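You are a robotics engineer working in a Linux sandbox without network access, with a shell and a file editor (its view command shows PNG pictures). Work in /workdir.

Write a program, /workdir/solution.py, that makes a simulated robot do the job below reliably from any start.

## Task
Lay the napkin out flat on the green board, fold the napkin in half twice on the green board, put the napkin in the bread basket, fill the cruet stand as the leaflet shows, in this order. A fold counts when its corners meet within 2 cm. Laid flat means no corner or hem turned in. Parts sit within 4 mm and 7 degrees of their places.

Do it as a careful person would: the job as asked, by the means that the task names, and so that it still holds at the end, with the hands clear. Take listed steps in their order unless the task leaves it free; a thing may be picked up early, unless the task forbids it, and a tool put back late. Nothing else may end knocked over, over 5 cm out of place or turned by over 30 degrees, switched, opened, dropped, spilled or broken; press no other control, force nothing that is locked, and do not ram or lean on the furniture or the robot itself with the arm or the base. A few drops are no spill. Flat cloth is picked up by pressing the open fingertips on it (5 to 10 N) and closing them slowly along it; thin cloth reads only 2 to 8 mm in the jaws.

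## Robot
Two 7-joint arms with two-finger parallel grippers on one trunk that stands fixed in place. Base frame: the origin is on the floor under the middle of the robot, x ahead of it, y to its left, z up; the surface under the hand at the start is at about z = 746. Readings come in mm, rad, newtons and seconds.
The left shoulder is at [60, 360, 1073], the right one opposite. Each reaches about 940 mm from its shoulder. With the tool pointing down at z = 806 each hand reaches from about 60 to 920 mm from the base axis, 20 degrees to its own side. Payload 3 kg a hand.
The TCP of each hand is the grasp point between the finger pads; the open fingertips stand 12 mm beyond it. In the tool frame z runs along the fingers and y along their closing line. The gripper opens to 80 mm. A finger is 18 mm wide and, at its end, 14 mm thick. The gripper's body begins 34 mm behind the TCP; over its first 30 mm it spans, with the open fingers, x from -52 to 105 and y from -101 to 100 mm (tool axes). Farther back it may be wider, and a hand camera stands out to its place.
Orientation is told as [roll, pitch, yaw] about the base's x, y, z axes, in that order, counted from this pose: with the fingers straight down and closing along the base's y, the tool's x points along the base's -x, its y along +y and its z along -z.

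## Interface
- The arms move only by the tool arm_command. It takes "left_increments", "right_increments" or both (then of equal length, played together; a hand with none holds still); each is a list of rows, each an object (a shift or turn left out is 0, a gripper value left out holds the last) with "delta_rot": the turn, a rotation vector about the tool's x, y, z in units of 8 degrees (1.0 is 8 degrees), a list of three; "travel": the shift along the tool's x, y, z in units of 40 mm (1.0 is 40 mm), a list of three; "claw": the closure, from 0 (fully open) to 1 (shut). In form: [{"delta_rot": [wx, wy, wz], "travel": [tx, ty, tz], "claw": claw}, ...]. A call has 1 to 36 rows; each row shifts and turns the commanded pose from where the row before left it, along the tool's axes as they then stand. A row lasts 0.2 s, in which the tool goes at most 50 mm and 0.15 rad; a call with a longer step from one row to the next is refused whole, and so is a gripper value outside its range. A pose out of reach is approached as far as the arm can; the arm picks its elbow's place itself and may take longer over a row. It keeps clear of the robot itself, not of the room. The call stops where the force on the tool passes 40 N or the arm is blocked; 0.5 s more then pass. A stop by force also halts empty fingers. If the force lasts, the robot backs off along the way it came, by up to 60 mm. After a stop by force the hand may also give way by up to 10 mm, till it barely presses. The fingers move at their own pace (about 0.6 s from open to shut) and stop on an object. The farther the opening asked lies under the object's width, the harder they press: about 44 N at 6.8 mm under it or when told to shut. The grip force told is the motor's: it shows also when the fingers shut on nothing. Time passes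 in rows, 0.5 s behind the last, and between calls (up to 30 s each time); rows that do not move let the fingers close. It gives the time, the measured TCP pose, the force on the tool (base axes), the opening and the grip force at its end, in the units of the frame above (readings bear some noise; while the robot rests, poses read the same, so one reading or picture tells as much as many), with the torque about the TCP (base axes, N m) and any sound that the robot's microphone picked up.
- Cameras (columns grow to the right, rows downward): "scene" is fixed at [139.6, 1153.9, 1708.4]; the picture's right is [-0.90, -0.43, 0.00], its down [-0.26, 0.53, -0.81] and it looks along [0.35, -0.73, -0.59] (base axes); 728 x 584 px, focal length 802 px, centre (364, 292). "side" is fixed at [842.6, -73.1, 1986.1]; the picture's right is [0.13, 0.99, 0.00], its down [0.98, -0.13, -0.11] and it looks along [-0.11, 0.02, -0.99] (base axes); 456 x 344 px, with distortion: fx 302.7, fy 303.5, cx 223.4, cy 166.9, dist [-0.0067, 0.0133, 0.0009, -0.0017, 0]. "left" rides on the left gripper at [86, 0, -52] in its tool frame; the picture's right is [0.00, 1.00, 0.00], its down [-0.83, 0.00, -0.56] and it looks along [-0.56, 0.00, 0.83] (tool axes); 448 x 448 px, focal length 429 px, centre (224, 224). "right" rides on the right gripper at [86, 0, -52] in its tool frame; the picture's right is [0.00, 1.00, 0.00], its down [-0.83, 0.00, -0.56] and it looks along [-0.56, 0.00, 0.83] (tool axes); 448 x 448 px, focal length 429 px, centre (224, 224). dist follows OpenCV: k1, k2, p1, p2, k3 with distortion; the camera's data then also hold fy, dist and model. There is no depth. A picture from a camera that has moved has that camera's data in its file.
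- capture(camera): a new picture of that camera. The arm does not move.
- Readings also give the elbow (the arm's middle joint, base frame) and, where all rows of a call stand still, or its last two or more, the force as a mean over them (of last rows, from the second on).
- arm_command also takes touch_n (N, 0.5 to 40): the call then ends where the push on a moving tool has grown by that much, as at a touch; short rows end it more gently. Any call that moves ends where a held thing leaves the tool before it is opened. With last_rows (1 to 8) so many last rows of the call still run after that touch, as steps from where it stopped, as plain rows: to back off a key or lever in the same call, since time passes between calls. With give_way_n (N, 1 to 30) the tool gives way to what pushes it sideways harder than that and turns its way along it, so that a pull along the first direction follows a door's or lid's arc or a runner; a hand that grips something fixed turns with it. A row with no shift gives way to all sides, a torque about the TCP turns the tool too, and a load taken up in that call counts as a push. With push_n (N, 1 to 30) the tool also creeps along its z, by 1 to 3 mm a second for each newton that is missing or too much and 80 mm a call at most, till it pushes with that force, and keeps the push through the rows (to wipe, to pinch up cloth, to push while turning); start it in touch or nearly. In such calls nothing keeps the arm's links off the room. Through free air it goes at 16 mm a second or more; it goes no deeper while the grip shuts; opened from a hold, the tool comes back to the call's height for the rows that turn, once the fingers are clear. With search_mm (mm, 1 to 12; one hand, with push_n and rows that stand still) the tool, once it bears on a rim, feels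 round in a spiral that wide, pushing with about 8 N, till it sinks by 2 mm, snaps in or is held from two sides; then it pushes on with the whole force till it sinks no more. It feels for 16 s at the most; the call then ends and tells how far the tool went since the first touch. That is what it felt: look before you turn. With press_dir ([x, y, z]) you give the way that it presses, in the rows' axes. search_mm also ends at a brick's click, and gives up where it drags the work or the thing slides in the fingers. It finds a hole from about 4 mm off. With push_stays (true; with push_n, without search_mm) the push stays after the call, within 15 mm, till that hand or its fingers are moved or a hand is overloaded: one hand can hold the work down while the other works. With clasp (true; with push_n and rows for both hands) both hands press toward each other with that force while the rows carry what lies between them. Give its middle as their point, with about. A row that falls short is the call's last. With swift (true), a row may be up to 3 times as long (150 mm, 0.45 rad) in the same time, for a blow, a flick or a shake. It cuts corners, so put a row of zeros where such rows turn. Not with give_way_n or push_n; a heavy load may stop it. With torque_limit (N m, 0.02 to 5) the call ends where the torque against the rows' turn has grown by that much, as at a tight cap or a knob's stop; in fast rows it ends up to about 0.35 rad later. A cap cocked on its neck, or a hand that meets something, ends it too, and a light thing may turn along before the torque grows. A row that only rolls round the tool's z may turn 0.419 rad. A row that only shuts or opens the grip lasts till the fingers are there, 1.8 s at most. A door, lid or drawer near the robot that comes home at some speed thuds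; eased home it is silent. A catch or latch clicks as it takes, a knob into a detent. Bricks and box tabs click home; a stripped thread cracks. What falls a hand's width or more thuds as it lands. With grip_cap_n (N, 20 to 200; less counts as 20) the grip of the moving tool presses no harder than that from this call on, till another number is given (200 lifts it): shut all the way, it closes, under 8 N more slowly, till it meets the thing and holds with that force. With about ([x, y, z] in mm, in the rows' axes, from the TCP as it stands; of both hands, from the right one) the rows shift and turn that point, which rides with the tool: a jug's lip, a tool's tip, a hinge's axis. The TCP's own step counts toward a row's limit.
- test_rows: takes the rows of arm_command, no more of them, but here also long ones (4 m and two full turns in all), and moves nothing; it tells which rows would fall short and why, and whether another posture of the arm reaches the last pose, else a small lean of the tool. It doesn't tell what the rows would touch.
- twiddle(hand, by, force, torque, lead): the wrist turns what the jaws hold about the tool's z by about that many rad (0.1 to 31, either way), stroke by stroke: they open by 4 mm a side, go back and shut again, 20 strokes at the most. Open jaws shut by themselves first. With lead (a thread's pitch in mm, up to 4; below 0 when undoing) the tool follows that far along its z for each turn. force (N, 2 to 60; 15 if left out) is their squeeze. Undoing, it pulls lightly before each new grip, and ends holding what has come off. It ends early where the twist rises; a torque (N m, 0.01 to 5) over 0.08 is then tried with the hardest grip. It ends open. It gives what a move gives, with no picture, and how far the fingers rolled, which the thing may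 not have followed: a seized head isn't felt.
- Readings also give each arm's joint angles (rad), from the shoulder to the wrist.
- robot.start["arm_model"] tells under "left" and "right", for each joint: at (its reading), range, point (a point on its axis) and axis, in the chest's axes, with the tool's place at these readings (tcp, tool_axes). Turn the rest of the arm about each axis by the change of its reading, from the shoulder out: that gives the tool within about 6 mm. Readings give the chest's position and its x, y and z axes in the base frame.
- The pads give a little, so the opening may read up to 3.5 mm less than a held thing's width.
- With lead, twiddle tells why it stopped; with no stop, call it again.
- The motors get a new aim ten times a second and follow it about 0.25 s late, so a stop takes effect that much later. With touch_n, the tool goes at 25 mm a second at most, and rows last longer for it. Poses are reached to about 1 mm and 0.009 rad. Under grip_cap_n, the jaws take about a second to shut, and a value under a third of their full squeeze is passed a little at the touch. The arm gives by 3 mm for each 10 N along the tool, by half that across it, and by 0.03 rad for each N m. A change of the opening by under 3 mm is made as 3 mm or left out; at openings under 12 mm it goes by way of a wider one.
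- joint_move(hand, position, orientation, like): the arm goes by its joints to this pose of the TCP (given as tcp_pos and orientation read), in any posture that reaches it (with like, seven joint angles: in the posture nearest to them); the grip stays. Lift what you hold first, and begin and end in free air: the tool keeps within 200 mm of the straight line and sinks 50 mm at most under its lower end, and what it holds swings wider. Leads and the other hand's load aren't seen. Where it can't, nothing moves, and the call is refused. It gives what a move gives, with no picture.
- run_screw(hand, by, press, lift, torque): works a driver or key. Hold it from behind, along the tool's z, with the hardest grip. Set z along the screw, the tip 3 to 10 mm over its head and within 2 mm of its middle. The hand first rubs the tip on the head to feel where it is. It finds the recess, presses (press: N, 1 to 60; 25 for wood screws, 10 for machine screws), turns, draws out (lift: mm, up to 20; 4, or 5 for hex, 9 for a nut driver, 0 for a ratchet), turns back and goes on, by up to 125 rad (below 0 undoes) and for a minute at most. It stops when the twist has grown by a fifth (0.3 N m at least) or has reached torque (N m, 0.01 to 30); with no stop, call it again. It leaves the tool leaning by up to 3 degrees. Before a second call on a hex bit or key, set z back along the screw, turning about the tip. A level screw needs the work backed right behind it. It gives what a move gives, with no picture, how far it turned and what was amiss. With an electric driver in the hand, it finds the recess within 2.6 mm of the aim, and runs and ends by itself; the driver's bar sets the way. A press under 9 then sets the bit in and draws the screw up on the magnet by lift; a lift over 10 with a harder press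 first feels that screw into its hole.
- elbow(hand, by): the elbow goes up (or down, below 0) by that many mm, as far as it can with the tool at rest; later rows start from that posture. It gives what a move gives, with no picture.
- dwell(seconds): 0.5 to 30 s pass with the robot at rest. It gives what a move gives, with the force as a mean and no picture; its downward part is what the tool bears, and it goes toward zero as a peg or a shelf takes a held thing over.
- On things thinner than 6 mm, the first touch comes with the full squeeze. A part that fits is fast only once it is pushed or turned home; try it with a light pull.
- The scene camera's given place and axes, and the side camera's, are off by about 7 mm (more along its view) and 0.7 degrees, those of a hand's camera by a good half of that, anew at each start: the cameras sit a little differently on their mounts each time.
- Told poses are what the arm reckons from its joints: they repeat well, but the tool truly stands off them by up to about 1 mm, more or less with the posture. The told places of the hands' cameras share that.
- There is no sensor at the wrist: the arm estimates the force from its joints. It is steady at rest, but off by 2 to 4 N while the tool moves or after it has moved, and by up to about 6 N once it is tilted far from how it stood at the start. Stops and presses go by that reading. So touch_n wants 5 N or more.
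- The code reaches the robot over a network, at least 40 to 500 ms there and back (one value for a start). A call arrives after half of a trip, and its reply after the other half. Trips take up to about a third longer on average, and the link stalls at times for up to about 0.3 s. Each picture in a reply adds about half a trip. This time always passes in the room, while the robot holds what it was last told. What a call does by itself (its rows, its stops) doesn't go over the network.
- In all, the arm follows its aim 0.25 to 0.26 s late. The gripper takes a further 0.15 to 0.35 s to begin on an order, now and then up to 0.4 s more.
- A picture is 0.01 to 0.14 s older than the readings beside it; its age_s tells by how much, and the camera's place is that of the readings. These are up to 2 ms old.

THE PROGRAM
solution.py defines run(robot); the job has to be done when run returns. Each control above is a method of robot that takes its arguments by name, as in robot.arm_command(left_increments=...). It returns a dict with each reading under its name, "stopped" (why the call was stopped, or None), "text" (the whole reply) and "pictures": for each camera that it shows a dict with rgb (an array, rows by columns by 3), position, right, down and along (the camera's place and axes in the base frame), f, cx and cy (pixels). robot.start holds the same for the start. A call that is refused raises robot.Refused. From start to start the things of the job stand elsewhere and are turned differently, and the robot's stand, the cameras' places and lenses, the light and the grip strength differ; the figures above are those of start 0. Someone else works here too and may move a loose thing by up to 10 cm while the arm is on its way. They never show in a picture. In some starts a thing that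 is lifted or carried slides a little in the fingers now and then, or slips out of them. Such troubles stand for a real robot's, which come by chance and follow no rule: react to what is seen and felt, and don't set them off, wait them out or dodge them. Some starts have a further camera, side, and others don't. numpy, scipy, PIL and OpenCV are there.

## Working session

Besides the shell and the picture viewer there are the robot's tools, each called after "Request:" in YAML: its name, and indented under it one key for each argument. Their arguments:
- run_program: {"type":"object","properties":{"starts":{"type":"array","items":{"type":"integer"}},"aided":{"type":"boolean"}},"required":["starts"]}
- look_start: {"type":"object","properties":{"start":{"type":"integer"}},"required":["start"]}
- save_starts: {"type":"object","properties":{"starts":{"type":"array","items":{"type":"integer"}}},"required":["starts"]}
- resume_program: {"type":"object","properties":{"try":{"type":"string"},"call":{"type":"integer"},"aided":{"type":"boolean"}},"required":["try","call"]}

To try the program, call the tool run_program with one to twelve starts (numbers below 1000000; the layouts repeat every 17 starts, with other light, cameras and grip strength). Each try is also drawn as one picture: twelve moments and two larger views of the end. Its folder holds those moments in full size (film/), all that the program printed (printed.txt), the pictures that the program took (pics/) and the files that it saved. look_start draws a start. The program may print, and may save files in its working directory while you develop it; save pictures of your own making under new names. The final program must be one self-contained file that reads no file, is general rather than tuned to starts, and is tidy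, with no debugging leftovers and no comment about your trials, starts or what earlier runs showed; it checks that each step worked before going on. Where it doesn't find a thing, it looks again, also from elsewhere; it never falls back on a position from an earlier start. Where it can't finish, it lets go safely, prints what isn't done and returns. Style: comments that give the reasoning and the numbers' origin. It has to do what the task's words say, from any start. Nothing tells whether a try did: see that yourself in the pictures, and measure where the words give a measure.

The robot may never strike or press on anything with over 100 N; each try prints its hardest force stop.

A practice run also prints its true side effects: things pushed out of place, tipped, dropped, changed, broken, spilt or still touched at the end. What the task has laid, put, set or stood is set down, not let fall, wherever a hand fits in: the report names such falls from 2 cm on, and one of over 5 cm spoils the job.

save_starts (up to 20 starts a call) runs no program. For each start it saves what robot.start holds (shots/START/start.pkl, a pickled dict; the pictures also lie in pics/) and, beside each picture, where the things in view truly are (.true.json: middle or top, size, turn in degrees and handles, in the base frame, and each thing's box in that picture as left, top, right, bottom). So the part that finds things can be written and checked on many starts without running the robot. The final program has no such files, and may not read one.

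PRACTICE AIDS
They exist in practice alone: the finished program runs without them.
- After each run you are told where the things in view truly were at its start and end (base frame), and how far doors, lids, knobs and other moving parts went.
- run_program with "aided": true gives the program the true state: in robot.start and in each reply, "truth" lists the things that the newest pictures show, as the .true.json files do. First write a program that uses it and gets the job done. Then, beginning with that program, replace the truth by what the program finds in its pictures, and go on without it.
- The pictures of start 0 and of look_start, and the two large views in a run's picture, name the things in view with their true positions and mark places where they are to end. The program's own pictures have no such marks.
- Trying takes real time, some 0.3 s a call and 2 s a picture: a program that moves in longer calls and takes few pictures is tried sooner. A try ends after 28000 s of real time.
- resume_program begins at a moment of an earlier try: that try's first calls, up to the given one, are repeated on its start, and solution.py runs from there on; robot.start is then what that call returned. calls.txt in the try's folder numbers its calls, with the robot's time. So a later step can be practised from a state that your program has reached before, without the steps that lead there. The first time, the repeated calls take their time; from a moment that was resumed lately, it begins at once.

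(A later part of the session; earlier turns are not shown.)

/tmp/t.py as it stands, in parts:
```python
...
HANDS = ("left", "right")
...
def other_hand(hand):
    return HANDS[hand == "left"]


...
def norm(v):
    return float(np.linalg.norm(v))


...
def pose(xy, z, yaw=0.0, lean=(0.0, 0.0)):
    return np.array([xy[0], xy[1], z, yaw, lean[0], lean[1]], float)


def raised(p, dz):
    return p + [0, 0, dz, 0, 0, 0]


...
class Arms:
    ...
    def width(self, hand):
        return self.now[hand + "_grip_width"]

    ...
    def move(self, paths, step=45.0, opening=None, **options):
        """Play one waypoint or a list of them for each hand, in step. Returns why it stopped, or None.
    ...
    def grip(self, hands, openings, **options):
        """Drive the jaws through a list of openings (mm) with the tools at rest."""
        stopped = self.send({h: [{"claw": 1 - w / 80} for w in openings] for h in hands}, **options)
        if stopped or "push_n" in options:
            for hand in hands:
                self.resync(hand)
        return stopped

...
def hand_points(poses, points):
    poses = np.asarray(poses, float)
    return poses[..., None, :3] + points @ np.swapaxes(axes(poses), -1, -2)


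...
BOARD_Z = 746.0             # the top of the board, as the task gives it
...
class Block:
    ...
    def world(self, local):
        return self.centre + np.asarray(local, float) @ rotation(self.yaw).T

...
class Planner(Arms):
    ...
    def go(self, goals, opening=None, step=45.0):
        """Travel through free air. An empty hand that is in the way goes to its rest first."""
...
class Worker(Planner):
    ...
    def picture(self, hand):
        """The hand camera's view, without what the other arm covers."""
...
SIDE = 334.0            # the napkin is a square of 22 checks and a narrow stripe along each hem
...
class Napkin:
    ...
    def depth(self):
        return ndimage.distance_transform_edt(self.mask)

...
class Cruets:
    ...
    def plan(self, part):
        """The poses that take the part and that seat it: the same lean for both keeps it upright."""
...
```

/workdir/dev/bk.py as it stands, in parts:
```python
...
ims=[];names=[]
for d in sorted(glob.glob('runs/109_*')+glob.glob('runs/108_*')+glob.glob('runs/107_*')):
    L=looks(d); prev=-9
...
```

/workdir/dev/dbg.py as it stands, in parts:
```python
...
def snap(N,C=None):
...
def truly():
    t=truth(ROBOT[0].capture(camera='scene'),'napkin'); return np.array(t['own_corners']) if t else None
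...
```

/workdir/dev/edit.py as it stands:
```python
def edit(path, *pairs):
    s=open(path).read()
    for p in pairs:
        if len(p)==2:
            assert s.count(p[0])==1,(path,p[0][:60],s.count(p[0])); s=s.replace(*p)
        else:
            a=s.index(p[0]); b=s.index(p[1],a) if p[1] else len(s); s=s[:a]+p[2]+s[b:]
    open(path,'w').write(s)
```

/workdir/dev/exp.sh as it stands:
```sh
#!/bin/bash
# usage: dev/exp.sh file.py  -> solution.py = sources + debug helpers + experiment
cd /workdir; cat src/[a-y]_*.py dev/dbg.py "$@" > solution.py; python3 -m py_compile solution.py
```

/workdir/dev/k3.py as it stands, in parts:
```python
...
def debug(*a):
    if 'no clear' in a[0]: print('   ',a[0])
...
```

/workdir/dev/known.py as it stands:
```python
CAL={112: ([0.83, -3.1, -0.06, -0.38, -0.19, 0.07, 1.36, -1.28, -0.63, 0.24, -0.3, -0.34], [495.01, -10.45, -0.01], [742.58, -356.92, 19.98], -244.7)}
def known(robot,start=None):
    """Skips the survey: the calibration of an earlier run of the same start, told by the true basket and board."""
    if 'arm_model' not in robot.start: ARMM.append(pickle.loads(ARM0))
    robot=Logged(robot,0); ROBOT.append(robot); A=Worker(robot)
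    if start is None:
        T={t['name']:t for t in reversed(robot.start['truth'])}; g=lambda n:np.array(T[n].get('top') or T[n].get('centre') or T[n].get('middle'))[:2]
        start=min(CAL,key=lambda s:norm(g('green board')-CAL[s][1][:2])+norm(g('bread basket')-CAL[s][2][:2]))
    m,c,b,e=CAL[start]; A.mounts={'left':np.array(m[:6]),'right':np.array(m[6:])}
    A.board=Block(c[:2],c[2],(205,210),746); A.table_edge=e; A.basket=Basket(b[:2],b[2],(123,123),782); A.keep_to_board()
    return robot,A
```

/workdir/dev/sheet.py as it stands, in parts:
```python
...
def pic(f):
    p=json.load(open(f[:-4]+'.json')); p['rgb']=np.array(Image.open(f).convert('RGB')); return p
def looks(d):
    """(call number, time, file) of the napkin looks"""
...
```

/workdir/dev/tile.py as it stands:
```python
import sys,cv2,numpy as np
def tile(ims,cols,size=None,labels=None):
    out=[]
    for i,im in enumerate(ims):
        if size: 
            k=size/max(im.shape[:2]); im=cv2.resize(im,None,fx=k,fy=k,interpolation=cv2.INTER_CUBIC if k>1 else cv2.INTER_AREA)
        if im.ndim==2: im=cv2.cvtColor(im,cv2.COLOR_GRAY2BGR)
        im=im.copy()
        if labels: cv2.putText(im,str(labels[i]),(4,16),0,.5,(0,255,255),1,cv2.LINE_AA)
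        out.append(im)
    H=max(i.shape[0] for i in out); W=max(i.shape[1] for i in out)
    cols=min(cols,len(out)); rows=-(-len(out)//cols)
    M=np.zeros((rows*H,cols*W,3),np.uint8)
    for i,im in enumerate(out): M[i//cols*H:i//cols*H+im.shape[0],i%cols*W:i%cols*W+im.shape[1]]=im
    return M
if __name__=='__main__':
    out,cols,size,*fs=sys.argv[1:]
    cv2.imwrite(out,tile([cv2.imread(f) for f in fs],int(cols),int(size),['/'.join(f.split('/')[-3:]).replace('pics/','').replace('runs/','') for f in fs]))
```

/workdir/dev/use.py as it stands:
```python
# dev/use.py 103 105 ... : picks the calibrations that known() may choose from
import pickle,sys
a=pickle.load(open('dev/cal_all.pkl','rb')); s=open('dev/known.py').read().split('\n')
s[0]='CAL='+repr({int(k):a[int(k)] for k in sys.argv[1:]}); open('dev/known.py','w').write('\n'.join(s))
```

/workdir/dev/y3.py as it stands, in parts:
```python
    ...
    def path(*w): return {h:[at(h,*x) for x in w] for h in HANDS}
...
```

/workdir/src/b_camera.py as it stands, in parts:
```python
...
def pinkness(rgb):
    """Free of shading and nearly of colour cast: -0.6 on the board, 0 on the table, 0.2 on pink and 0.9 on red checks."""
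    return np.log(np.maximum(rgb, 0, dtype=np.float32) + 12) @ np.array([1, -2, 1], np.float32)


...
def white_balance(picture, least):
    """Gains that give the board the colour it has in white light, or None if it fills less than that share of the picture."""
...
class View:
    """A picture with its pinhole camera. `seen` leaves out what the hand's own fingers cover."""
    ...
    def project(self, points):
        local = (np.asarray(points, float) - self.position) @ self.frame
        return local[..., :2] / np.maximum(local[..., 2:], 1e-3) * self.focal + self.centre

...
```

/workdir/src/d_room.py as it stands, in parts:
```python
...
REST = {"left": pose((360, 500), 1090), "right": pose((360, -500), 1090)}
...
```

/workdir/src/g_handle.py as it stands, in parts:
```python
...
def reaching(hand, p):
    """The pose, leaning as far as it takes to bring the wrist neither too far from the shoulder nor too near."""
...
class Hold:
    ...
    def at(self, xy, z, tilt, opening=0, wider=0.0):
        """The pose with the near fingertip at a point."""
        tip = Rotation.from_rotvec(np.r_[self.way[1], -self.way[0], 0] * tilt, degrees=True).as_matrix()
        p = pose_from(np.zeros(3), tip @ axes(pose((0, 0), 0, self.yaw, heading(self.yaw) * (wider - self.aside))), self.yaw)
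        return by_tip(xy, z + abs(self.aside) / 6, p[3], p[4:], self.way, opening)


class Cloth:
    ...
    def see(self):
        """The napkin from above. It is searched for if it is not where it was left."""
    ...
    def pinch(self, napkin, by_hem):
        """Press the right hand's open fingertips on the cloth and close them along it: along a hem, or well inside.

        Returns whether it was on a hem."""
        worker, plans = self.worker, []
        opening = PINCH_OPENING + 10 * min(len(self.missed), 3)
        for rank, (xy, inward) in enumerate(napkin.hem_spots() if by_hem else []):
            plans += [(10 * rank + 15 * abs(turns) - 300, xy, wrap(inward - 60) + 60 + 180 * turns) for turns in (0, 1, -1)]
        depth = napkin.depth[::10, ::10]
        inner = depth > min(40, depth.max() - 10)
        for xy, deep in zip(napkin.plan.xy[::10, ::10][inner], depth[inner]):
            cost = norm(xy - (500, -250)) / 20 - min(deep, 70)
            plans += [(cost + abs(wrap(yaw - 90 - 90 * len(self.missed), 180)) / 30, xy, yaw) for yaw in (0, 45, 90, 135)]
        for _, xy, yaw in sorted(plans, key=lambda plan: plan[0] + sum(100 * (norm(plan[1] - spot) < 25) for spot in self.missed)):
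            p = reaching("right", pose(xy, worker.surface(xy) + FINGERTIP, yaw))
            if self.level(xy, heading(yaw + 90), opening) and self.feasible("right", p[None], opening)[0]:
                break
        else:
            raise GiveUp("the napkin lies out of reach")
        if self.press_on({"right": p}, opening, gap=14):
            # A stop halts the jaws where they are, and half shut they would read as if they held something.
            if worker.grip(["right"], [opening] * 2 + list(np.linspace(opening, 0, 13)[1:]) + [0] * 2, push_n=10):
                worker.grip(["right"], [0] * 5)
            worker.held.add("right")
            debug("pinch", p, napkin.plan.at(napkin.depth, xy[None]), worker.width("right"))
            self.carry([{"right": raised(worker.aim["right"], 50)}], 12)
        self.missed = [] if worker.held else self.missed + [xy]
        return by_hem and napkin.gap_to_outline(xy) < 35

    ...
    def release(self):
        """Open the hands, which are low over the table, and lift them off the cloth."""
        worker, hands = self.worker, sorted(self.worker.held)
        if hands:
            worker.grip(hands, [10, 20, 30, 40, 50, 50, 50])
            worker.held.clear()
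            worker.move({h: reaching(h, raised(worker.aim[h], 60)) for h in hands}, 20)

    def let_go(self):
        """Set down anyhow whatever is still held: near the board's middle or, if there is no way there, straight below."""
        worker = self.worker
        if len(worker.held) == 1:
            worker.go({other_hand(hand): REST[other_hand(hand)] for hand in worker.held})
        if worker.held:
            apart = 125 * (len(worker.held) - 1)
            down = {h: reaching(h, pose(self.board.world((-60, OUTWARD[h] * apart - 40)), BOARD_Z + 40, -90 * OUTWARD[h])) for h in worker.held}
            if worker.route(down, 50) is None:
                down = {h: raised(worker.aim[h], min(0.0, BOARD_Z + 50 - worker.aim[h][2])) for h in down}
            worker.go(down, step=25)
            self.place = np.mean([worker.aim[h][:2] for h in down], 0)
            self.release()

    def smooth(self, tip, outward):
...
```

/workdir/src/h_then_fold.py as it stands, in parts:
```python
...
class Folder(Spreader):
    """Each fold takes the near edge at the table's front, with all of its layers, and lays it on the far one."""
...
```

```bash
cd /workdir && cp view/a.png view/s144.png; ls runs/112_start137/film; python - <<'E'
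import cv2,glob,numpy as np
d='runs/112_start137/'
fs=sorted(glob.glob(d+'film/*'))
ims=[cv2.imread(f) for f in (fs[10],d+'pics/122_right.png',d+'pics/106_left.png',d+'pics/071_right.png')]
ims=[cv2.resize(i,(int(i.shape[1]*440/i.shape[0]),440)) for i in ims]
cv2.imwrite('view/b.png',np.clip(np.hstack(ims)*1.5,0,255).astype(np.uint8))
E
```

```text
00_0s.png
01_25s.png
02_36s.png
03_56s.png
04_76s.png
05_92s.png
06_112s.png
07_134s.png
08_162s.png
09_197s.png
10_221s.png
11_257s.png
```

View /workdir/view/b.png

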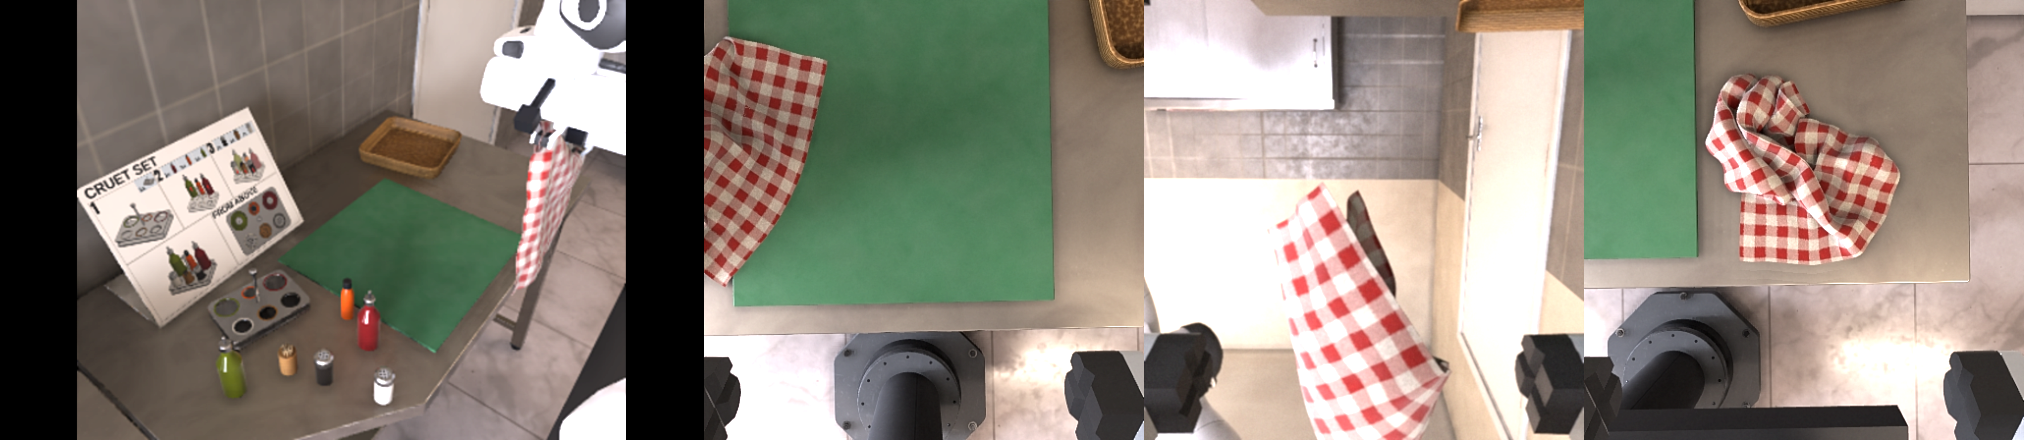

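View /workdir/view/s144.png

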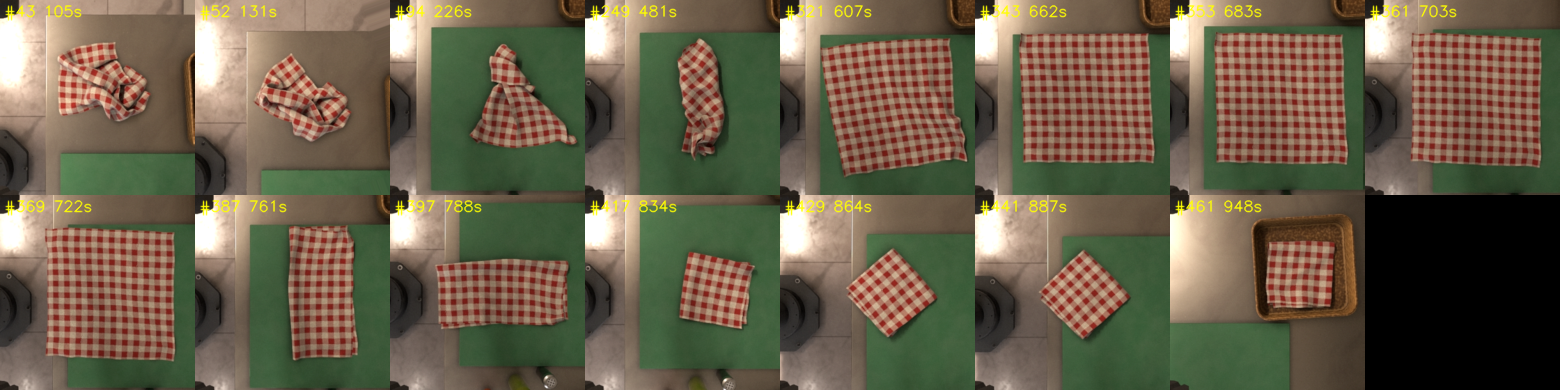

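```bash
cd /workdir && python dev/use.py 103 && cat > dev/v2.py <<'E'
def run(robot):
    robot,A=known(robot,103); C=Folder(A); W=A
    debug('start',[W.width(h) for h in HANDS],{h:W.at(h) for h in HANDS},truly())
    W.grip(HANDS,[10,20,30,40,50,50,50]); debug('opened',truly())
    W.move({h:reaching(h,raised(W.aim[h],60)) for h in HANDS},20); debug('60',{h:W.at(h) for h in HANDS},truly())
    W.picture('left'); W.picture('right')
    for k in range(3):
        W.move({h:reaching(h,raised(W.aim[h],70)) for h in HANDS},25,80); debug('up',{h:W.at(h) for h in HANDS},truly())
    W.picture('left')
    debug('REST',REST)
E
dev/exp.sh dev/known.py dev/arm0.py dev/v2.py; grep -n "def route" -A42 src/d_room.py
```

```text
111:    def route(self, goals, opening):
112-        """The lowest clear way to the goals: straight, in a bow round the shoulder, or up, across and down."""
113-        ways = [{hand: [goal] for hand, goal in goals.items()}]
114-        for near in (0.5, 0.8, 0.2):
115-            ways.append({h: [self.aim[h] + (goal - self.aim[h]) * near + [130, 0, 0, 0, 0, 0], goal] for h, goal in goals.items()})
116-        # The high ways are drawn in toward the rest if the reach is short.
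117-        for pull, height in itertools.product((0.0, 0.12, 0.3), (850, 920, 990, 1060, 1130)):
118-            ways.append({})
119-            for hand, goal in goals.items():
120-                ends = [raised(p, max(0.0, height - p[2])) for p in (self.aim[hand], goal)]
121-                for end in ends:
122-                    end[:2] += pull * (REST[hand][:2] - end[:2])
123-                ways[-1][hand] = ends + [goal]
124-        return next((way for way in ways if self.passable(way, opening)), None)
125-
126-    def lift_elbow(self, hand):
127-        """The elbow wanders aside as the tool turns, into the other arm's way. Joints 2 and 3 tell how far."""
128-        joints = self.now[hand + "_joint angles"]
129-        if abs(math.sin(joints[1]) * math.sin(joints[2])) > 0.17:
130-            self.now = self.robot.elbow(hand=hand, by=300)
131-
132-    def wound_up(self, hand):
133-        """Passing the upright, the upper arm may wind round by half a turn, and so may the forearm while the wrist is straight.
134-
135-        Either brings joints near their ends. It is put right once the hand is empty."""
136-        _, _, upper_arm, _, forearm, wrist, _ = self.now[hand + "_joint angles"]
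137-        empty = hand not in self.held and not len(self.load)
138-        return empty and (abs(upper_arm) > 1.3 or abs(forearm) > 2.75 or wrist < -0.25)
139-
140-    def unwind(self, hand):
141-        """A move by the joints strays from its line, so it is made only high above everything."""
142-        for goal in (self.aim[hand], REST[hand]):
143-            if self.wound_up(hand) and goal[2] > 1080:
144-                if way := self.route({hand: goal}, None):
145-                    self.move(way)
146-                if self.at(hand)[2] < 1000:
147-                    self.move({hand: raised(self.aim[hand], 1060 - self.aim[hand][2])}, 25)
148-                # A wrist at its end stop bars even that; then the arm is swung up as a whole.
149-                if self.at(hand)[2] < 1000 and self.passable({hand: [swung_up(hand, self.aim[hand], 1060)]}, None):
150-                    self.move({hand: [swung_up(hand, self.aim[hand], z) for z in np.linspace(self.aim[hand][2], 1060, 5)[1:]]}, 25)
151-                if self.at(hand)[2] > 1000 and gap_between_arms(self.at("left"), self.at("right")) > 30:
152-                    with contextlib.suppress(self.robot.Refused):
153-                        angles = Rotation.from_matrix(axes(goal) @ TOOL_DOWN).as_euler("xyz")
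```

Request:
resume_program:
  try: "112_start137"
  call: 89
  aided: true

```text
start 137: the program ran to its end; ended at 245 s after 14 calls; force stops 0; side effects: none; picture: runs/113_start137/film.png
truly, at the start (base frame, mm): napkin middle [517.0, -332.0, 754.0], its own corners [[572.0, -309.0, 740.0], [622.0, -347.0, 741.0], [497.0, -435.0, 741.0], [394.0, -251.0, 741.0]], 38% lying open; green board top [595.0, -10.0, 746.0], turned 90.0 degrees; bread basket top [823.0, -386.0, 745.0], turned -80.0 degrees; cruet stand middle [721.0, 329.0, 796.0], turned -103.0 degrees; oil cruet middle [627.0, 480.0, 810.0], turned 80.0 degrees; chilli oil bottle middle [576.0, 228.0, 789.0], turned 62.0 degrees; vinegar cruet middle [504.0, 257.0, 810.0], turned 108.0 degrees; salt shaker middle [414.0, 334.0, 773.0], turned -135.0 degrees; toothpick holder middle [581.0, 392.0, 771.0], turned 175.0 degrees; pepper shaker middle [517.0, 369.0, 773.0], turned 29.0 degrees; bread basket middle [823.0, -386.0, 760.0], turned -80.0 degrees; cruet stand leaflet middle [940.0, 272.0, 873.0], turned -89.0 degrees
truly, at the end (base frame, mm): napkin middle [722.0, 42.0, 755.0], its own corners [[695.0, 226.0, 741.0], [773.0, 179.0, 751.0], [773.0, 59.0, 747.0], [575.0, -83.0, 747.0]], 48% lying open; green board top [595.0, -10.0, 746.0], turned 90.0 degrees; bread basket top [823.0, -386.0, 745.0], turned -80.0 degrees; cruet stand middle [721.0, 329.0, 796.0], turned -103.0 degrees; oil cruet middle [627.0, 480.0, 810.0], turned 80.0 degrees; chilli oil bottle middle [576.0, 228.0, 789.0], turned 62.0 degrees; vinegar cruet middle [504.0, 257.0, 810.0], turned 108.0 degrees; salt shaker middle [414.0, 334.0, 773.0], turned -135.0 degrees; toothpick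 holder middle [581.0, 392.0, 771.0], turned 175.0 degrees; pepper shaker middle [517.0, 369.0, 773.0], turned 29.0 degrees; cruet stand leaflet middle [940.0, 272.0, 873.0], turned -89.0 degrees; bread basket middle [823.0, -386.0, 760.0], turned -80.0 degrees
```

```bash
cd /workdir && cp dev/solution_112.py solution.py; cat runs/113_start137/debug.txt; ls runs/113_start137/pics | tail -24 | tr '\n' ' '; python - <<'E'
import cv2,glob,numpy as np,os
d='runs/113_start137/pics/'
fs=sorted(glob.glob(d+'*.png'))[-9:]
print(fs)
import sys; sys.path.insert(0,'dev'); from tile import tile
cv2.imwrite('view/b.png',tile([np.clip(cv2.imread(f)*1.4,0,255).astype(np.uint8) for f in fs],5,380,[os.path.basename(f) for f in fs]))
E
```

```text
start [1.90 2.20] {left:[714 81 774 -90 -20.1 -0.28] right:[572 -170 774 90 -19.9 0.15]} [[426 104 747] [714 106 783] [482 -49 747] [461 -205 747]]
opened [[426 104 747] [751 98 774] [482 -48 747] [460 -206 747]]
60 {left:[713 81 833 -90 -20.1 -0.28] right:[572 -170 834 90 -19.8 0.15]} [[450 118 747] [750 96 840] [496 -36 747] [460 -206 747]]
up {left:[714 81 903 -90 -20.1 -0.26] right:[572 -169 904 90 -19.9 0.15]} [[510 151 747] [759 92 910] [544 -6.0 747] [487 -177 747]]
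up {left:[714 81 972 -90 -20.1 -0.28] right:[573 -170 974 90 -19.8 0.15]} [[605 198 747] [756 89 984] [619 37 747] [543 -126 747]]
up {left:[714 80 1043 -90 -15.0 -2.33] right:[573 -169 1042 90 -19.9 0.15]} [[695 226 741] [773 179 751] [773 59 747] [575 -83 747]]
REST {left:[360 500 1090 0.00 0.00 0.00] right:[360 -500 1090 0.00 0.00 0.00]}
117_scene.json 117_scene.png 119_scene.json 119_scene.png 121_scene.json 121_scene.png 122_left.json 122_left.png 123_right.json 123_right.png 125_scene.json 125_scene.png 127_scene.json 127_scene.png 129_scene.json 129_scene.png 130_left.json 130_left.png ['runs/113_start137/pics/117_scene.png', 'runs/113_start137/pics/119_scene.png', 'runs/113_start137/pics/121_scene.png', 'runs/113_start137/pics/122_left.png', 'runs/113_start137/pics/123_right.png', 'runs/113_start137/pics/125_scene.png', 'runs/113_start137/pics/127_scene.png', 'runs/113_start137/pics/129_scene.png', 'runs/113_start137/pics/130_left.png']
```

View /workdir/view/b.png

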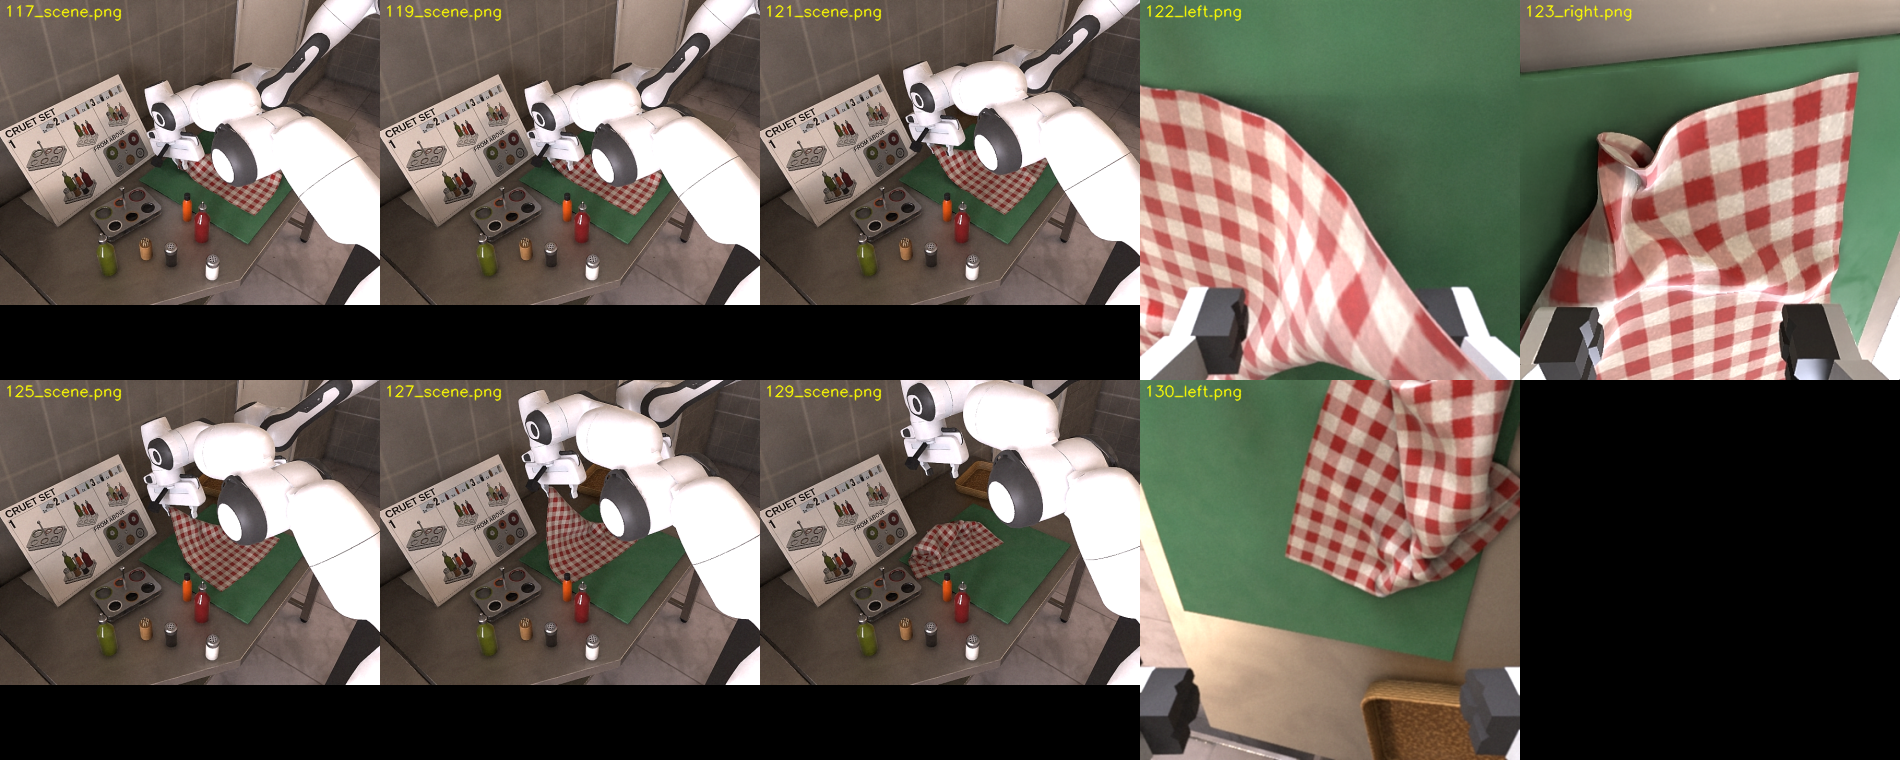

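```bash
cd /workdir && python - <<'E'
import sys; sys.path.insert(0,'dev')
from edit import edit
edit('src/g_handle.py',
('''            worker.move({h: reaching(h, raised(worker.aim[h], 60)) for h in hands}, 20)
''','''            worker.move({h: reaching(h, raised(worker.aim[h], 60)) for h in hands}, 20)
        for hand in filter(self.snagged, hands):
            # The cloth's weight draws such a tail off some 30 cm up. Over the board's middle it then falls clear of the bottles.
            worker.go({other_hand(hand): REST[other_hand(hand)]})
            self.place = self.board.world((-40, -40))
            worker.go({hand: reaching(hand, pose(self.place, BOARD_Z + 420, worker.aim[hand][3]))}, 80, step=20)
            break

    def snagged(self, hand):
        """Whether a tail has stayed over an open finger: the hand's camera then sees red checks in place of a grey pad."""
        view, half = self.worker.picture(hand), self.worker.width(hand) / 2
        pads = np.array([(9, side * (half + out), z) for side in (1, -1) for out in range(3, 11) for z in range(-2, 9)])
        columns, rows = np.clip(view.project(hand_points(self.worker.at(hand), pads)), 0, np.array(view.rgb.shape[1::-1]) - 1).astype(int).T
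        debug("snagged", hand, np.mean(pinkness(view.rgb)[rows, columns] > 0.25))
        return np.mean(pinkness(view.rgb)[rows, columns] > 0.25) > 0.05
'''),
('''        inner = depth > min(40, depth.max() - 10)
        for xy, deep in zip(napkin.plan.xy[::10, ::10][inner], depth[inner]):
            cost = norm(xy - (500, -250)) / 20 - min(deep, 70)
''','''        well_inside = min(40, depth.max() - 10)
        inner = depth > min(18, well_inside)
        for xy, deep in zip(napkin.plan.xy[::10, ::10][inner], depth[inner]):
            # Places near the outline are the last resort, for cloth that lies close to the bottles.
            cost = norm(xy - (500, -250)) / 20 - min(deep, 70) + 300 * (deep <= well_inside)
'''))
E
grep -n "class View" -A40 src/b_camera.py; grep -n "def pinkness" -A6 src/*.py; grep -n "def picture" -A10 src/*.py
cat > dev/v2.py <<'E'
def run(robot):
    robot,A=known(robot,103); C=Folder(A); W=A; W.held.update(HANDS)
    debug('start',truly()); C.release(); debug('released',{h:W.at(h) for h in HANDS},truly())
    N=C.see(); debug('area',N.area/SIDE**2)
E
dev/exp.sh dev/known.py dev/arm0.py dev/v2.py
```

```text
80:class View:
81-    """A picture with its pinhole camera. `seen` leaves out what the hand's own fingers cover."""
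82-
83-    def __init__(self, picture, gains=None, mount=np.zeros(6), opening=None):
84-        self.rgb = np.asarray(picture["rgb"], np.uint8)
85-        if gains is not None:
86-            # Overexposed places are left white.
87-            gains = gains ** np.minimum((255 - self.rgb[..., 1:2]) / 40, 1)
88-            self.rgb = np.minimum(self.rgb * gains + 0.5, 255).astype(np.uint8)
89-        self.focal = picture["f"]
90-        self.centre = np.array([picture["cx"], picture["cy"]]) - 0.5
91-        self.told_position = np.array(picture["position"], float)
92-        self.told_frame = np.column_stack([picture[k] for k in ("right", "down", "along")])
93-        self.correct(mount)
94-        self.seen = np.ones(self.rgb.shape[:2], bool)
95-        if opening is not None:
96-            # The fingertips are about 100 mm from the lens and show below row 335 of 448.
97-            rows, columns = np.indices(self.seen.shape)
98-            aside = np.abs(columns - self.centre[0]) / self.focal * 100 - opening / 2
99-            self.seen = (rows < 0.72 * len(rows)) | (aside < -12) | (aside > 30)
100-
101-    def correct(self, mount):
102-        """Apply the mount's error: a shift (mm) and a turn (degrees), both in the camera's own axes."""
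103-        self.position = self.told_position + self.told_frame @ mount[:3]
104-        self.frame = self.told_frame @ Rotation.from_rotvec(mount[3:], degrees=True).as_matrix()
105-
106-    def project(self, points):
107-        local = (np.asarray(points, float) - self.position) @ self.frame
108-        return local[..., :2] / np.maximum(local[..., 2:], 1e-3) * self.focal + self.centre
109-
110-    def rays(self, pixels):
111-        flat = (np.asarray(pixels, float) - self.centre) / self.focal
112-        return np.concatenate([flat, np.ones_like(flat[..., :1])], -1) @ self.frame.T
113-
114-    def locate(self, pixels, z):
115-        """Where the pixels' rays meet a level."""
116-        rays = self.rays(pixels)
117-        return (self.position + rays * ((z - self.position[2]) / np.minimum(rays[..., 2:], -1e-3)))[..., :2]
118-
119-    def shows(self, points):
120-        pixels = np.round(self.project(points)).astype(int)
src/b_camera.py:37:def pinkness(rgb):
src/b_camera.py-38-    """Free of shading and nearly of colour cast: -0.6 on the board, 0 on the table, 0.2 on pink and 0.9 on red checks."""
src/b_camera.py-39-    return np.log(np.maximum(rgb, 0, dtype=np.float32) + 12) @ np.array([1, -2, 1], np.float32)
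src/b_camera.py-40-
src/b_camera.py-41-
src/b_camera.py-42-def is_green(rgb):
src/b_camera.py-43-    """The board's green; the oil is a yellow green with as much red in it as green."""
src/e_survey.py:111:    def picture(self, hand):
src/e_survey.py-112-        """The hand camera's view, without what the other arm covers."""
src/e_survey.py-113-        picture = self.robot.capture(camera=hand)["pictures"][hand]
src/e_survey.py-114-        if self.gains[hand] is None:
src/e_survey.py-115-            self.gains[hand] = white_balance(picture, 0.12)
src/e_survey.py-116-        view = View(picture, self.gains[hand], self.mounts[hand], self.width(hand))
src/e_survey.py-117-        other = other_hand(hand)
src/e_survey.py-118-        body, wrist = hand_points(self.at(other), BODY), wrist_centres(other, self.at(other))
src/e_survey.py-119-        ball = box_points((-60, 60), (-60, 60), (-60, 60), 120)
src/e_survey.py-120-        for solid in (body[BODY[:, 2] > -125], np.vstack([body[BODY[:, 2] <= -125], wrist + ball]),
src/e_survey.py-121-                      np.vstack([wrist + ball, self.now[other + "_elbow"] + ball])):
```

```bash
cd /workdir && python - <<'E'
import sys; sys.path.insert(0,'dev')
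from edit import edit
edit('src/g_handle.py',
('''        debug("snagged", hand, np.mean(pinkness(view.rgb)[rows, columns] > 0.25))
        return np.mean(pinkness(view.rgb)[rows, columns] > 0.25) > 0.05
''','''        red = np.mean(cv2.GaussianBlur(pinkness(view.rgb), (0, 0), 2)[rows, columns] > 0.22)
        debug("snagged", hand, red)
        return red > 0.05
'''))
from sheet import pic,S
import numpy as np,cv2,glob
def red(f,half,show=None):
    p=pic(f); v=S.View(p,S.white_balance(pic(glob.glob(f.rsplit('/',1)[0]+'/000_'+f.rsplit('_',1)[1])[0]),0.12))
    r,d,a=(np.array(p[k]) for k in('right','down','along')); X=-0.83*d-0.56*a; Z=-0.56*d+0.83*a; tcp=np.array(p['position'])-86*X+52*Z
    pads=np.array([(9,s*(half+o),z) for s in(1,-1) for o in range(3,11) for z in range(-2,9)])
    c,rw=np.clip(v.project(tcp+pads@np.array([X,r,Z])),0,447).astype(int).T
    pk=cv2.GaussianBlur(S.pinkness(v.rgb),(0,0),2)[rw,c]
    if show is not None:
        im=v.rgb[...,::-1].copy(); im[rw,c]=(0,255,255); show.append(im)
    return np.mean(pk>0.22).round(2),pk.max().round(2)
sh=[]
print(red('runs/113_start137/pics/122_left.png',25,sh),red('runs/113_start137/pics/123_right.png',25,sh))
import sheet
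for d in sorted(glob.glob('runs/112_*')+glob.glob('runs/109_*')):
    L=sheet.looks(d)[2:8]; print(d[5:],[tuple(map(float,red(f,40))) for _,_,f in L[:3]])
cv2.imwrite('view/b.png',np.hstack(sh))
E
dev/exp.sh dev/known.py dev/arm0.py dev/v2.py
```

```text
Traceback (most recent call last):
  File "<stdin>", line 22, in <module>
  File "<stdin>", line 13, in red
IndexError: list index out of range
```

View /workdir/view/b.png

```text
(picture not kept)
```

```bash
cd /workdir && cat > dev/pads.py <<'E'
import sys; sys.path.insert(0,'dev')
from sheet import pic,S
import numpy as np,cv2,glob,sheet
def red(f,half,show=None):
    p=pic(f); v=S.View(p,S.white_balance(pic(f.replace('113_','112_').rsplit('/',1)[0]+'/000_'+f.rsplit('_',1)[1]),0.12))
    r,d,a=(np.array(p[k]) for k in('right','down','along')); X=-0.83*d-0.56*a; Z=-0.56*d+0.83*a; tcp=np.array(p['position'])-86*X+52*Z
    pads=np.array([(9,s*(half+o),z) for s in(1,-1) for o in range(3,11) for z in range(-2,9)])
    c,rw=np.clip(v.project(tcp+pads@np.array([X,r,Z])),0,447).astype(int).T
    pk=cv2.GaussianBlur(S.pinkness(v.rgb),(0,0),2)[rw,c]
    if show is not None:
        im=v.rgb[...,::-1].copy(); im[rw,c]=(0,255,255); show.append(im)
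    return round(float(np.mean(pk>0.22)),2),round(float(pk.max()),2)
sh=[]
print(red('runs/113_start137/pics/122_left.png',25,sh),red('runs/113_start137/pics/123_right.png',25,sh))
for d in sorted(glob.glob('runs/112_*')+glob.glob('runs/109_*')):
    L=sheet.looks(d)[2:8]; print(d[5:],[red(f,40) for _,_,f in L[:3]])
cv2.imwrite('view/b.png',np.hstack(sh))
E
python dev/pads.py
```

```text
(0.02, 0.57) (0.0, 0.06)
109_start125 [(0.0, 0.08), (0.0, 0.08), (0.0, 0.08)]
109_start126 [(0.0, 0.09), (0.0, 0.1), (0.0, 0.1)]
109_start127 [(0.0, 0.06), (0.0, 0.08), (0.0, 0.06)]
109_start128 [(0.0, 0.04), (0.0, 0.04), (0.0, 0.04)]
109_start129 [(0.0, 0.06), (0.0, 0.07), (0.0, 0.05)]
109_start130 [(0.0, 0.06), (0.0, 0.06), (0.0, 0.06)]
109_start131 [(0.0, 0.04), (0.0, 0.03), (0.0, 0.04)]
109_start132 [(0.0, 0.07), (0.0, 0.07), (0.0, 0.07)]
109_start133 [(0.0, 0.07), (0.0, 0.07), (0.0, 0.07)]
109_start134 [(0.0, 0.05), (0.0, 0.05), (0.0, 0.05)]
109_start135 [(0.0, 0.04), (0.0, 0.04), (0.0, 0.05)]
109_start136 [(0.0, 0.05), (0.0, 0.05), (0.0, 0.05)]
112_start137 [(0.0, 0.05)]
112_start138 [(0.0, 0.07), (0.0, 0.07), (0.0, 0.07)]
112_start139 [(0.0, 0.04), (0.0, 0.06), (0.0, 0.04)]
112_start140 [(0.0, 0.09), (0.0, 0.1), (0.0, 0.09)]
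112_start141 [(0.0, 0.04), (0.0, 0.04), (0.0, 0.04)]
112_start142 [(0.0, 0.07), (0.0, 0.06), (0.0, 0.07)]
112_start143 [(0.0, 0.05), (0.0, 0.06), (0.0, 0.07)]
112_start144 [(0.0, 0.05), (0.0, 0.04), (0.0, 0.06)]
112_start145 [(0.0, 0.03), (0.0, 0.04), (0.0, 0.02)]
112_start146 [(0.0, 0.09), (0.0, 0.08), (0.0, 0.06)]
```

View /workdir/view/b.png

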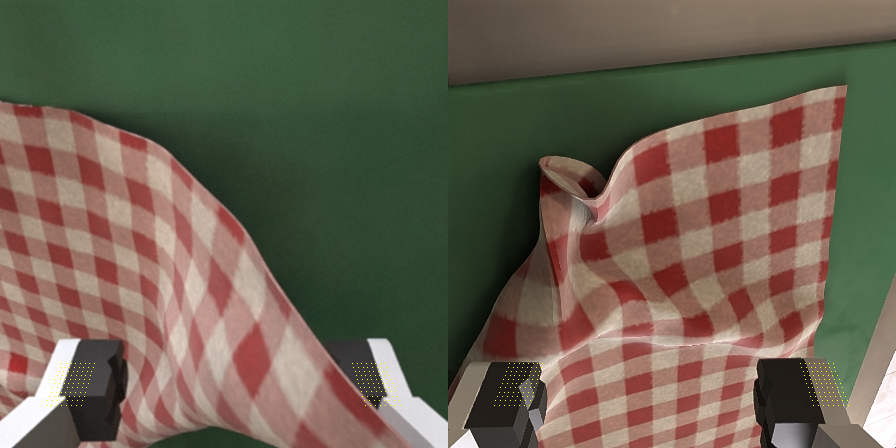

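```bash
cd /workdir && sed -i 's/(9,s\*(half+o),z) for s in(1,-1) for o in range(3,11) for z in range(-2,9)/(9,s*(half+o+max(0,-4-z)),z) for s in(1,-1) for o in range(2,10) for z in range(-12,9)/' dev/pads.py && python dev/pads.py | tr '\n' ' ' && python - <<'E'
import sys; sys.path.insert(0,'dev')
from edit import edit
edit('src/g_handle.py',
('''        pads = np.array([(9, side * (half + out), z) for side in (1, -1) for out in range(3, 11) for z in range(-2, 9)])
        columns, rows = np.clip(view.project(hand_points(self.worker.at(hand), pads)), 0, np.array(view.rgb.shape[1::-1]) - 1).astype(int).T
''','''        # The fingers' faces toward the camera; behind the pads they bend outward.
        faces = np.array([(9, side * (half + out + max(0, -4 - z)), z) for side in (1, -1) for out in range(2, 10) for z in range(-12, 9)])
        columns, rows = np.clip(view.project(hand_points(self.worker.at(hand), faces)), 0, len(view.rgb) - 1).astype(int).T
'''),("in place of a grey pad","in place of its grey"),("return red > 0.05","return red > 0.04"))
E
dev/exp.sh dev/known.py dev/arm0.py dev/v2.py
```

```text
(0.07, 0.73) (0.0, 0.06) 109_start125 [(0.0, 0.08), (0.0, 0.08), (0.0, 0.09)] 109_start126 [(0.0, 0.09), (0.0, 0.1), (0.0, 0.1)] 109_start127 [(0.0, 0.07), (0.0, 0.09), (0.0, 0.07)] 109_start128 [(0.0, 0.07), (0.0, 0.05), (0.0, 0.07)] 109_start129 [(0.0, 0.06), (0.0, 0.07), (0.0, 0.05)] 109_start130 [(0.0, 0.06), (0.0, 0.06), (0.0, 0.06)] 109_start131 [(0.0, 0.05), (0.0, 0.04), (0.0, 0.04)] 109_start132 [(0.0, 0.08), (0.0, 0.07), (0.0, 0.07)] 109_start133 [(0.0, 0.07), (0.0, 0.07), (0.0, 0.07)] 109_start134 [(0.0, 0.05), (0.0, 0.05), (0.0, 0.05)] 109_start135 [(0.0, 0.04), (0.0, 0.04), (0.0, 0.05)] 109_start136 [(0.0, 0.06), (0.0, 0.06), (0.0, 0.06)] 112_start137 [(0.0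, 0.05)] 112_start138 [(0.0, 0.07), (0.0, 0.07), (0.0, 0.07)] 112_start139 [(0.0, 0.06), (0.0, 0.06), (0.0, 0.04)] 112_start140 [(0.0, 0.09), (0.0, 0.1), (0.0, 0.09)] 112_start141 [(0.0, 0.04), (0.0, 0.05), (0.0, 0.04)] 112_start142 [(0.0, 0.08), (0.0, 0.08), (0.0, 0.07)] 112_start143 [(0.0, 0.05), (0.0, 0.06), (0.0, 0.07)] 112_start144 [(0.0, 0.06), (0.0, 0.04), (0.0, 0.06)] 112_start145 [(0.0, 0.05), (0.0, 0.06), (0.0, 0.04)] 112_start146 [(0.0, 0.09), (0.0, 0.09), (0.0, 0.08)] 
```

Request:
resume_program:
  try: "112_start137"
  call: 89
  aided: true

```text
start 137: the program ran to its end; ended at 257 s after 11 calls; force stops 0; side effects: none; picture: runs/114_start137/film.png
truly, at the start (base frame, mm): napkin middle [517.0, -332.0, 754.0], its own corners [[572.0, -309.0, 740.0], [622.0, -347.0, 741.0], [497.0, -435.0, 741.0], [394.0, -251.0, 741.0]], 38% lying open; green board top [595.0, -10.0, 746.0], turned 90.0 degrees; bread basket top [823.0, -386.0, 745.0], turned -80.0 degrees; cruet stand middle [721.0, 329.0, 796.0], turned -103.0 degrees; oil cruet middle [627.0, 480.0, 810.0], turned 80.0 degrees; chilli oil bottle middle [576.0, 228.0, 789.0], turned 62.0 degrees; vinegar cruet middle [504.0, 257.0, 810.0], turned 108.0 degrees; salt shaker middle [414.0, 334.0, 773.0], turned -135.0 degrees; toothpick holder middle [581.0, 392.0, 771.0], turned 175.0 degrees; pepper shaker middle [517.0, 369.0, 773.0], turned 29.0 degrees; bread basket middle [823.0, -386.0, 760.0], turned -80.0 degrees; cruet stand leaflet middle [940.0, 272.0, 873.0], turned -89.0 degrees
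truly, at the end (base frame, mm): napkin middle [621.0, -43.0, 759.0], its own corners [[633.0, 140.0, 748.0], [643.0, 86.0, 753.0], [702.0, -31.0, 747.0], [477.0, -148.0, 747.0]], 42% lying open; green board top [595.0, -10.0, 746.0], turned 90.0 degrees; bread basket top [823.0, -386.0, 745.0], turned -80.0 degrees; cruet stand middle [721.0, 329.0, 796.0], turned -103.0 degrees; oil cruet middle [627.0, 480.0, 810.0], turned 80.0 degrees; chilli oil bottle middle [576.0, 228.0, 789.0], turned 62.0 degrees; vinegar cruet middle [504.0, 257.0, 810.0], turned 108.0 degrees; salt shaker middle [414.0, 334.0, 773.0], turned -135.0 degrees; toothpick holder middle [581.0, 392.0, 771.0], turned 175.0 degrees; pepper shaker middle [517.0, 369.0, 773.0], turned 29.0 degrees
```

```bash
cd /workdir && cat runs/114_start137/debug.txt | cut -c1-160; python - <<'E'
import sys; sys.path.insert(0,'dev')
from edit import edit
edit('src/g_handle.py',
('''        red = np.mean(cv2.GaussianBlur(pinkness(view.rgb), (0, 0), 2)[rows, columns] > 0.22)
        debug("snagged", hand, red)
        return red > 0.04
''','''        # Bare fingers have a pinkness of 0.1 at most.
        return np.mean(cv2.GaussianBlur(pinkness(view.rgb), (0, 0), 2)[rows, columns] > 0.22) > 0.03
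'''),
('''        for hand in filter(self.snagged, hands):
''','''        if hand := next(filter(self.snagged, hands), None):
'''),
('''80, step=20)
            break
''','''80, step=20)
'''))
E
python dev/tidy.py && python dev/names.py solution.py && python -m py_compile solution.py && cp solution.py dev/solution_115.py && cp -r src src_bak_115 && diff dev/solution_112.py solution.py; grep -c "debug\|truly\|snap(" solution.py; python -c "import solution"
```

```text
start [[426 104 747] [714 106 783] [482 -49 747] [461 -205 747]]
snagged left 0.14
released {left:[557 -51 1166 -90 -0.17 0.17] right:[361 -500 1091 0.00 -0.17 -0.17]} [[633 140 748] [643 86 753] [702 -31 747] [477 -148 747]]
  snap 1 #11 0.42 [[633 140 748] [643 86 753] [702 -31 747] [477 -148 747]] 804
area 0.42
2242 lines, longest 165
undefined set()
unused []
attrs undefined set()
1093c1093,1094
<         inner = depth > min(40, depth.max() - 10)
---
>         well_inside = min(40, depth.max() - 10)
>         inner = depth > min(18, well_inside)
1095c1096,1097
<             cost = norm(xy - (500, -250)) / 20 - min(deep, 70)
---
>             # Places near the outline are the last resort, for cloth that lies close to the bottles.
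>             cost = norm(xy - (500, -250)) / 20 - min(deep, 70) + 300 * (deep <= well_inside)
1131a1134,1147
>         if hand := next(filter(self.snagged, hands), None):
>             # The cloth's weight draws such a tail off some 30 cm up. Over the board's middle it then falls clear of the bottles.
>             worker.go({other_hand(hand): REST[other_hand(hand)]})
>             self.place = self.board.world((-40, -40))
>             worker.go({hand: reaching(hand, pose(self.place, BOARD_Z + 420, worker.aim[hand][3]))}, 80, step=20)
> 
>     def snagged(self, hand):
>         """Whether a tail has stayed over an open finger: the hand's camera then sees red checks in place of its grey."""
>         view, half = self.worker.picture(hand), self.worker.width(hand) / 2
>         # The fingers' faces toward the camera; behind the pads they bend outward.
>         faces = np.array([(9, side * (half + out + max(0, -4 - z)), z) for side in (1, -1) for out in range(2, 10) for z in range(-12, 9)])
>         columns, rows = np.clip(view.project(hand_points(self.worker.at(hand), faces)), 0, len(view.rgb) - 1).astype(int).T
>         # Bare fingers have a pinkness of 0.1 at most.
>         return np.mean(cv2.GaussianBlur(pinkness(view.rgb), (0, 0), 2)[rows, columns] > 0.22) > 0.03
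0
```

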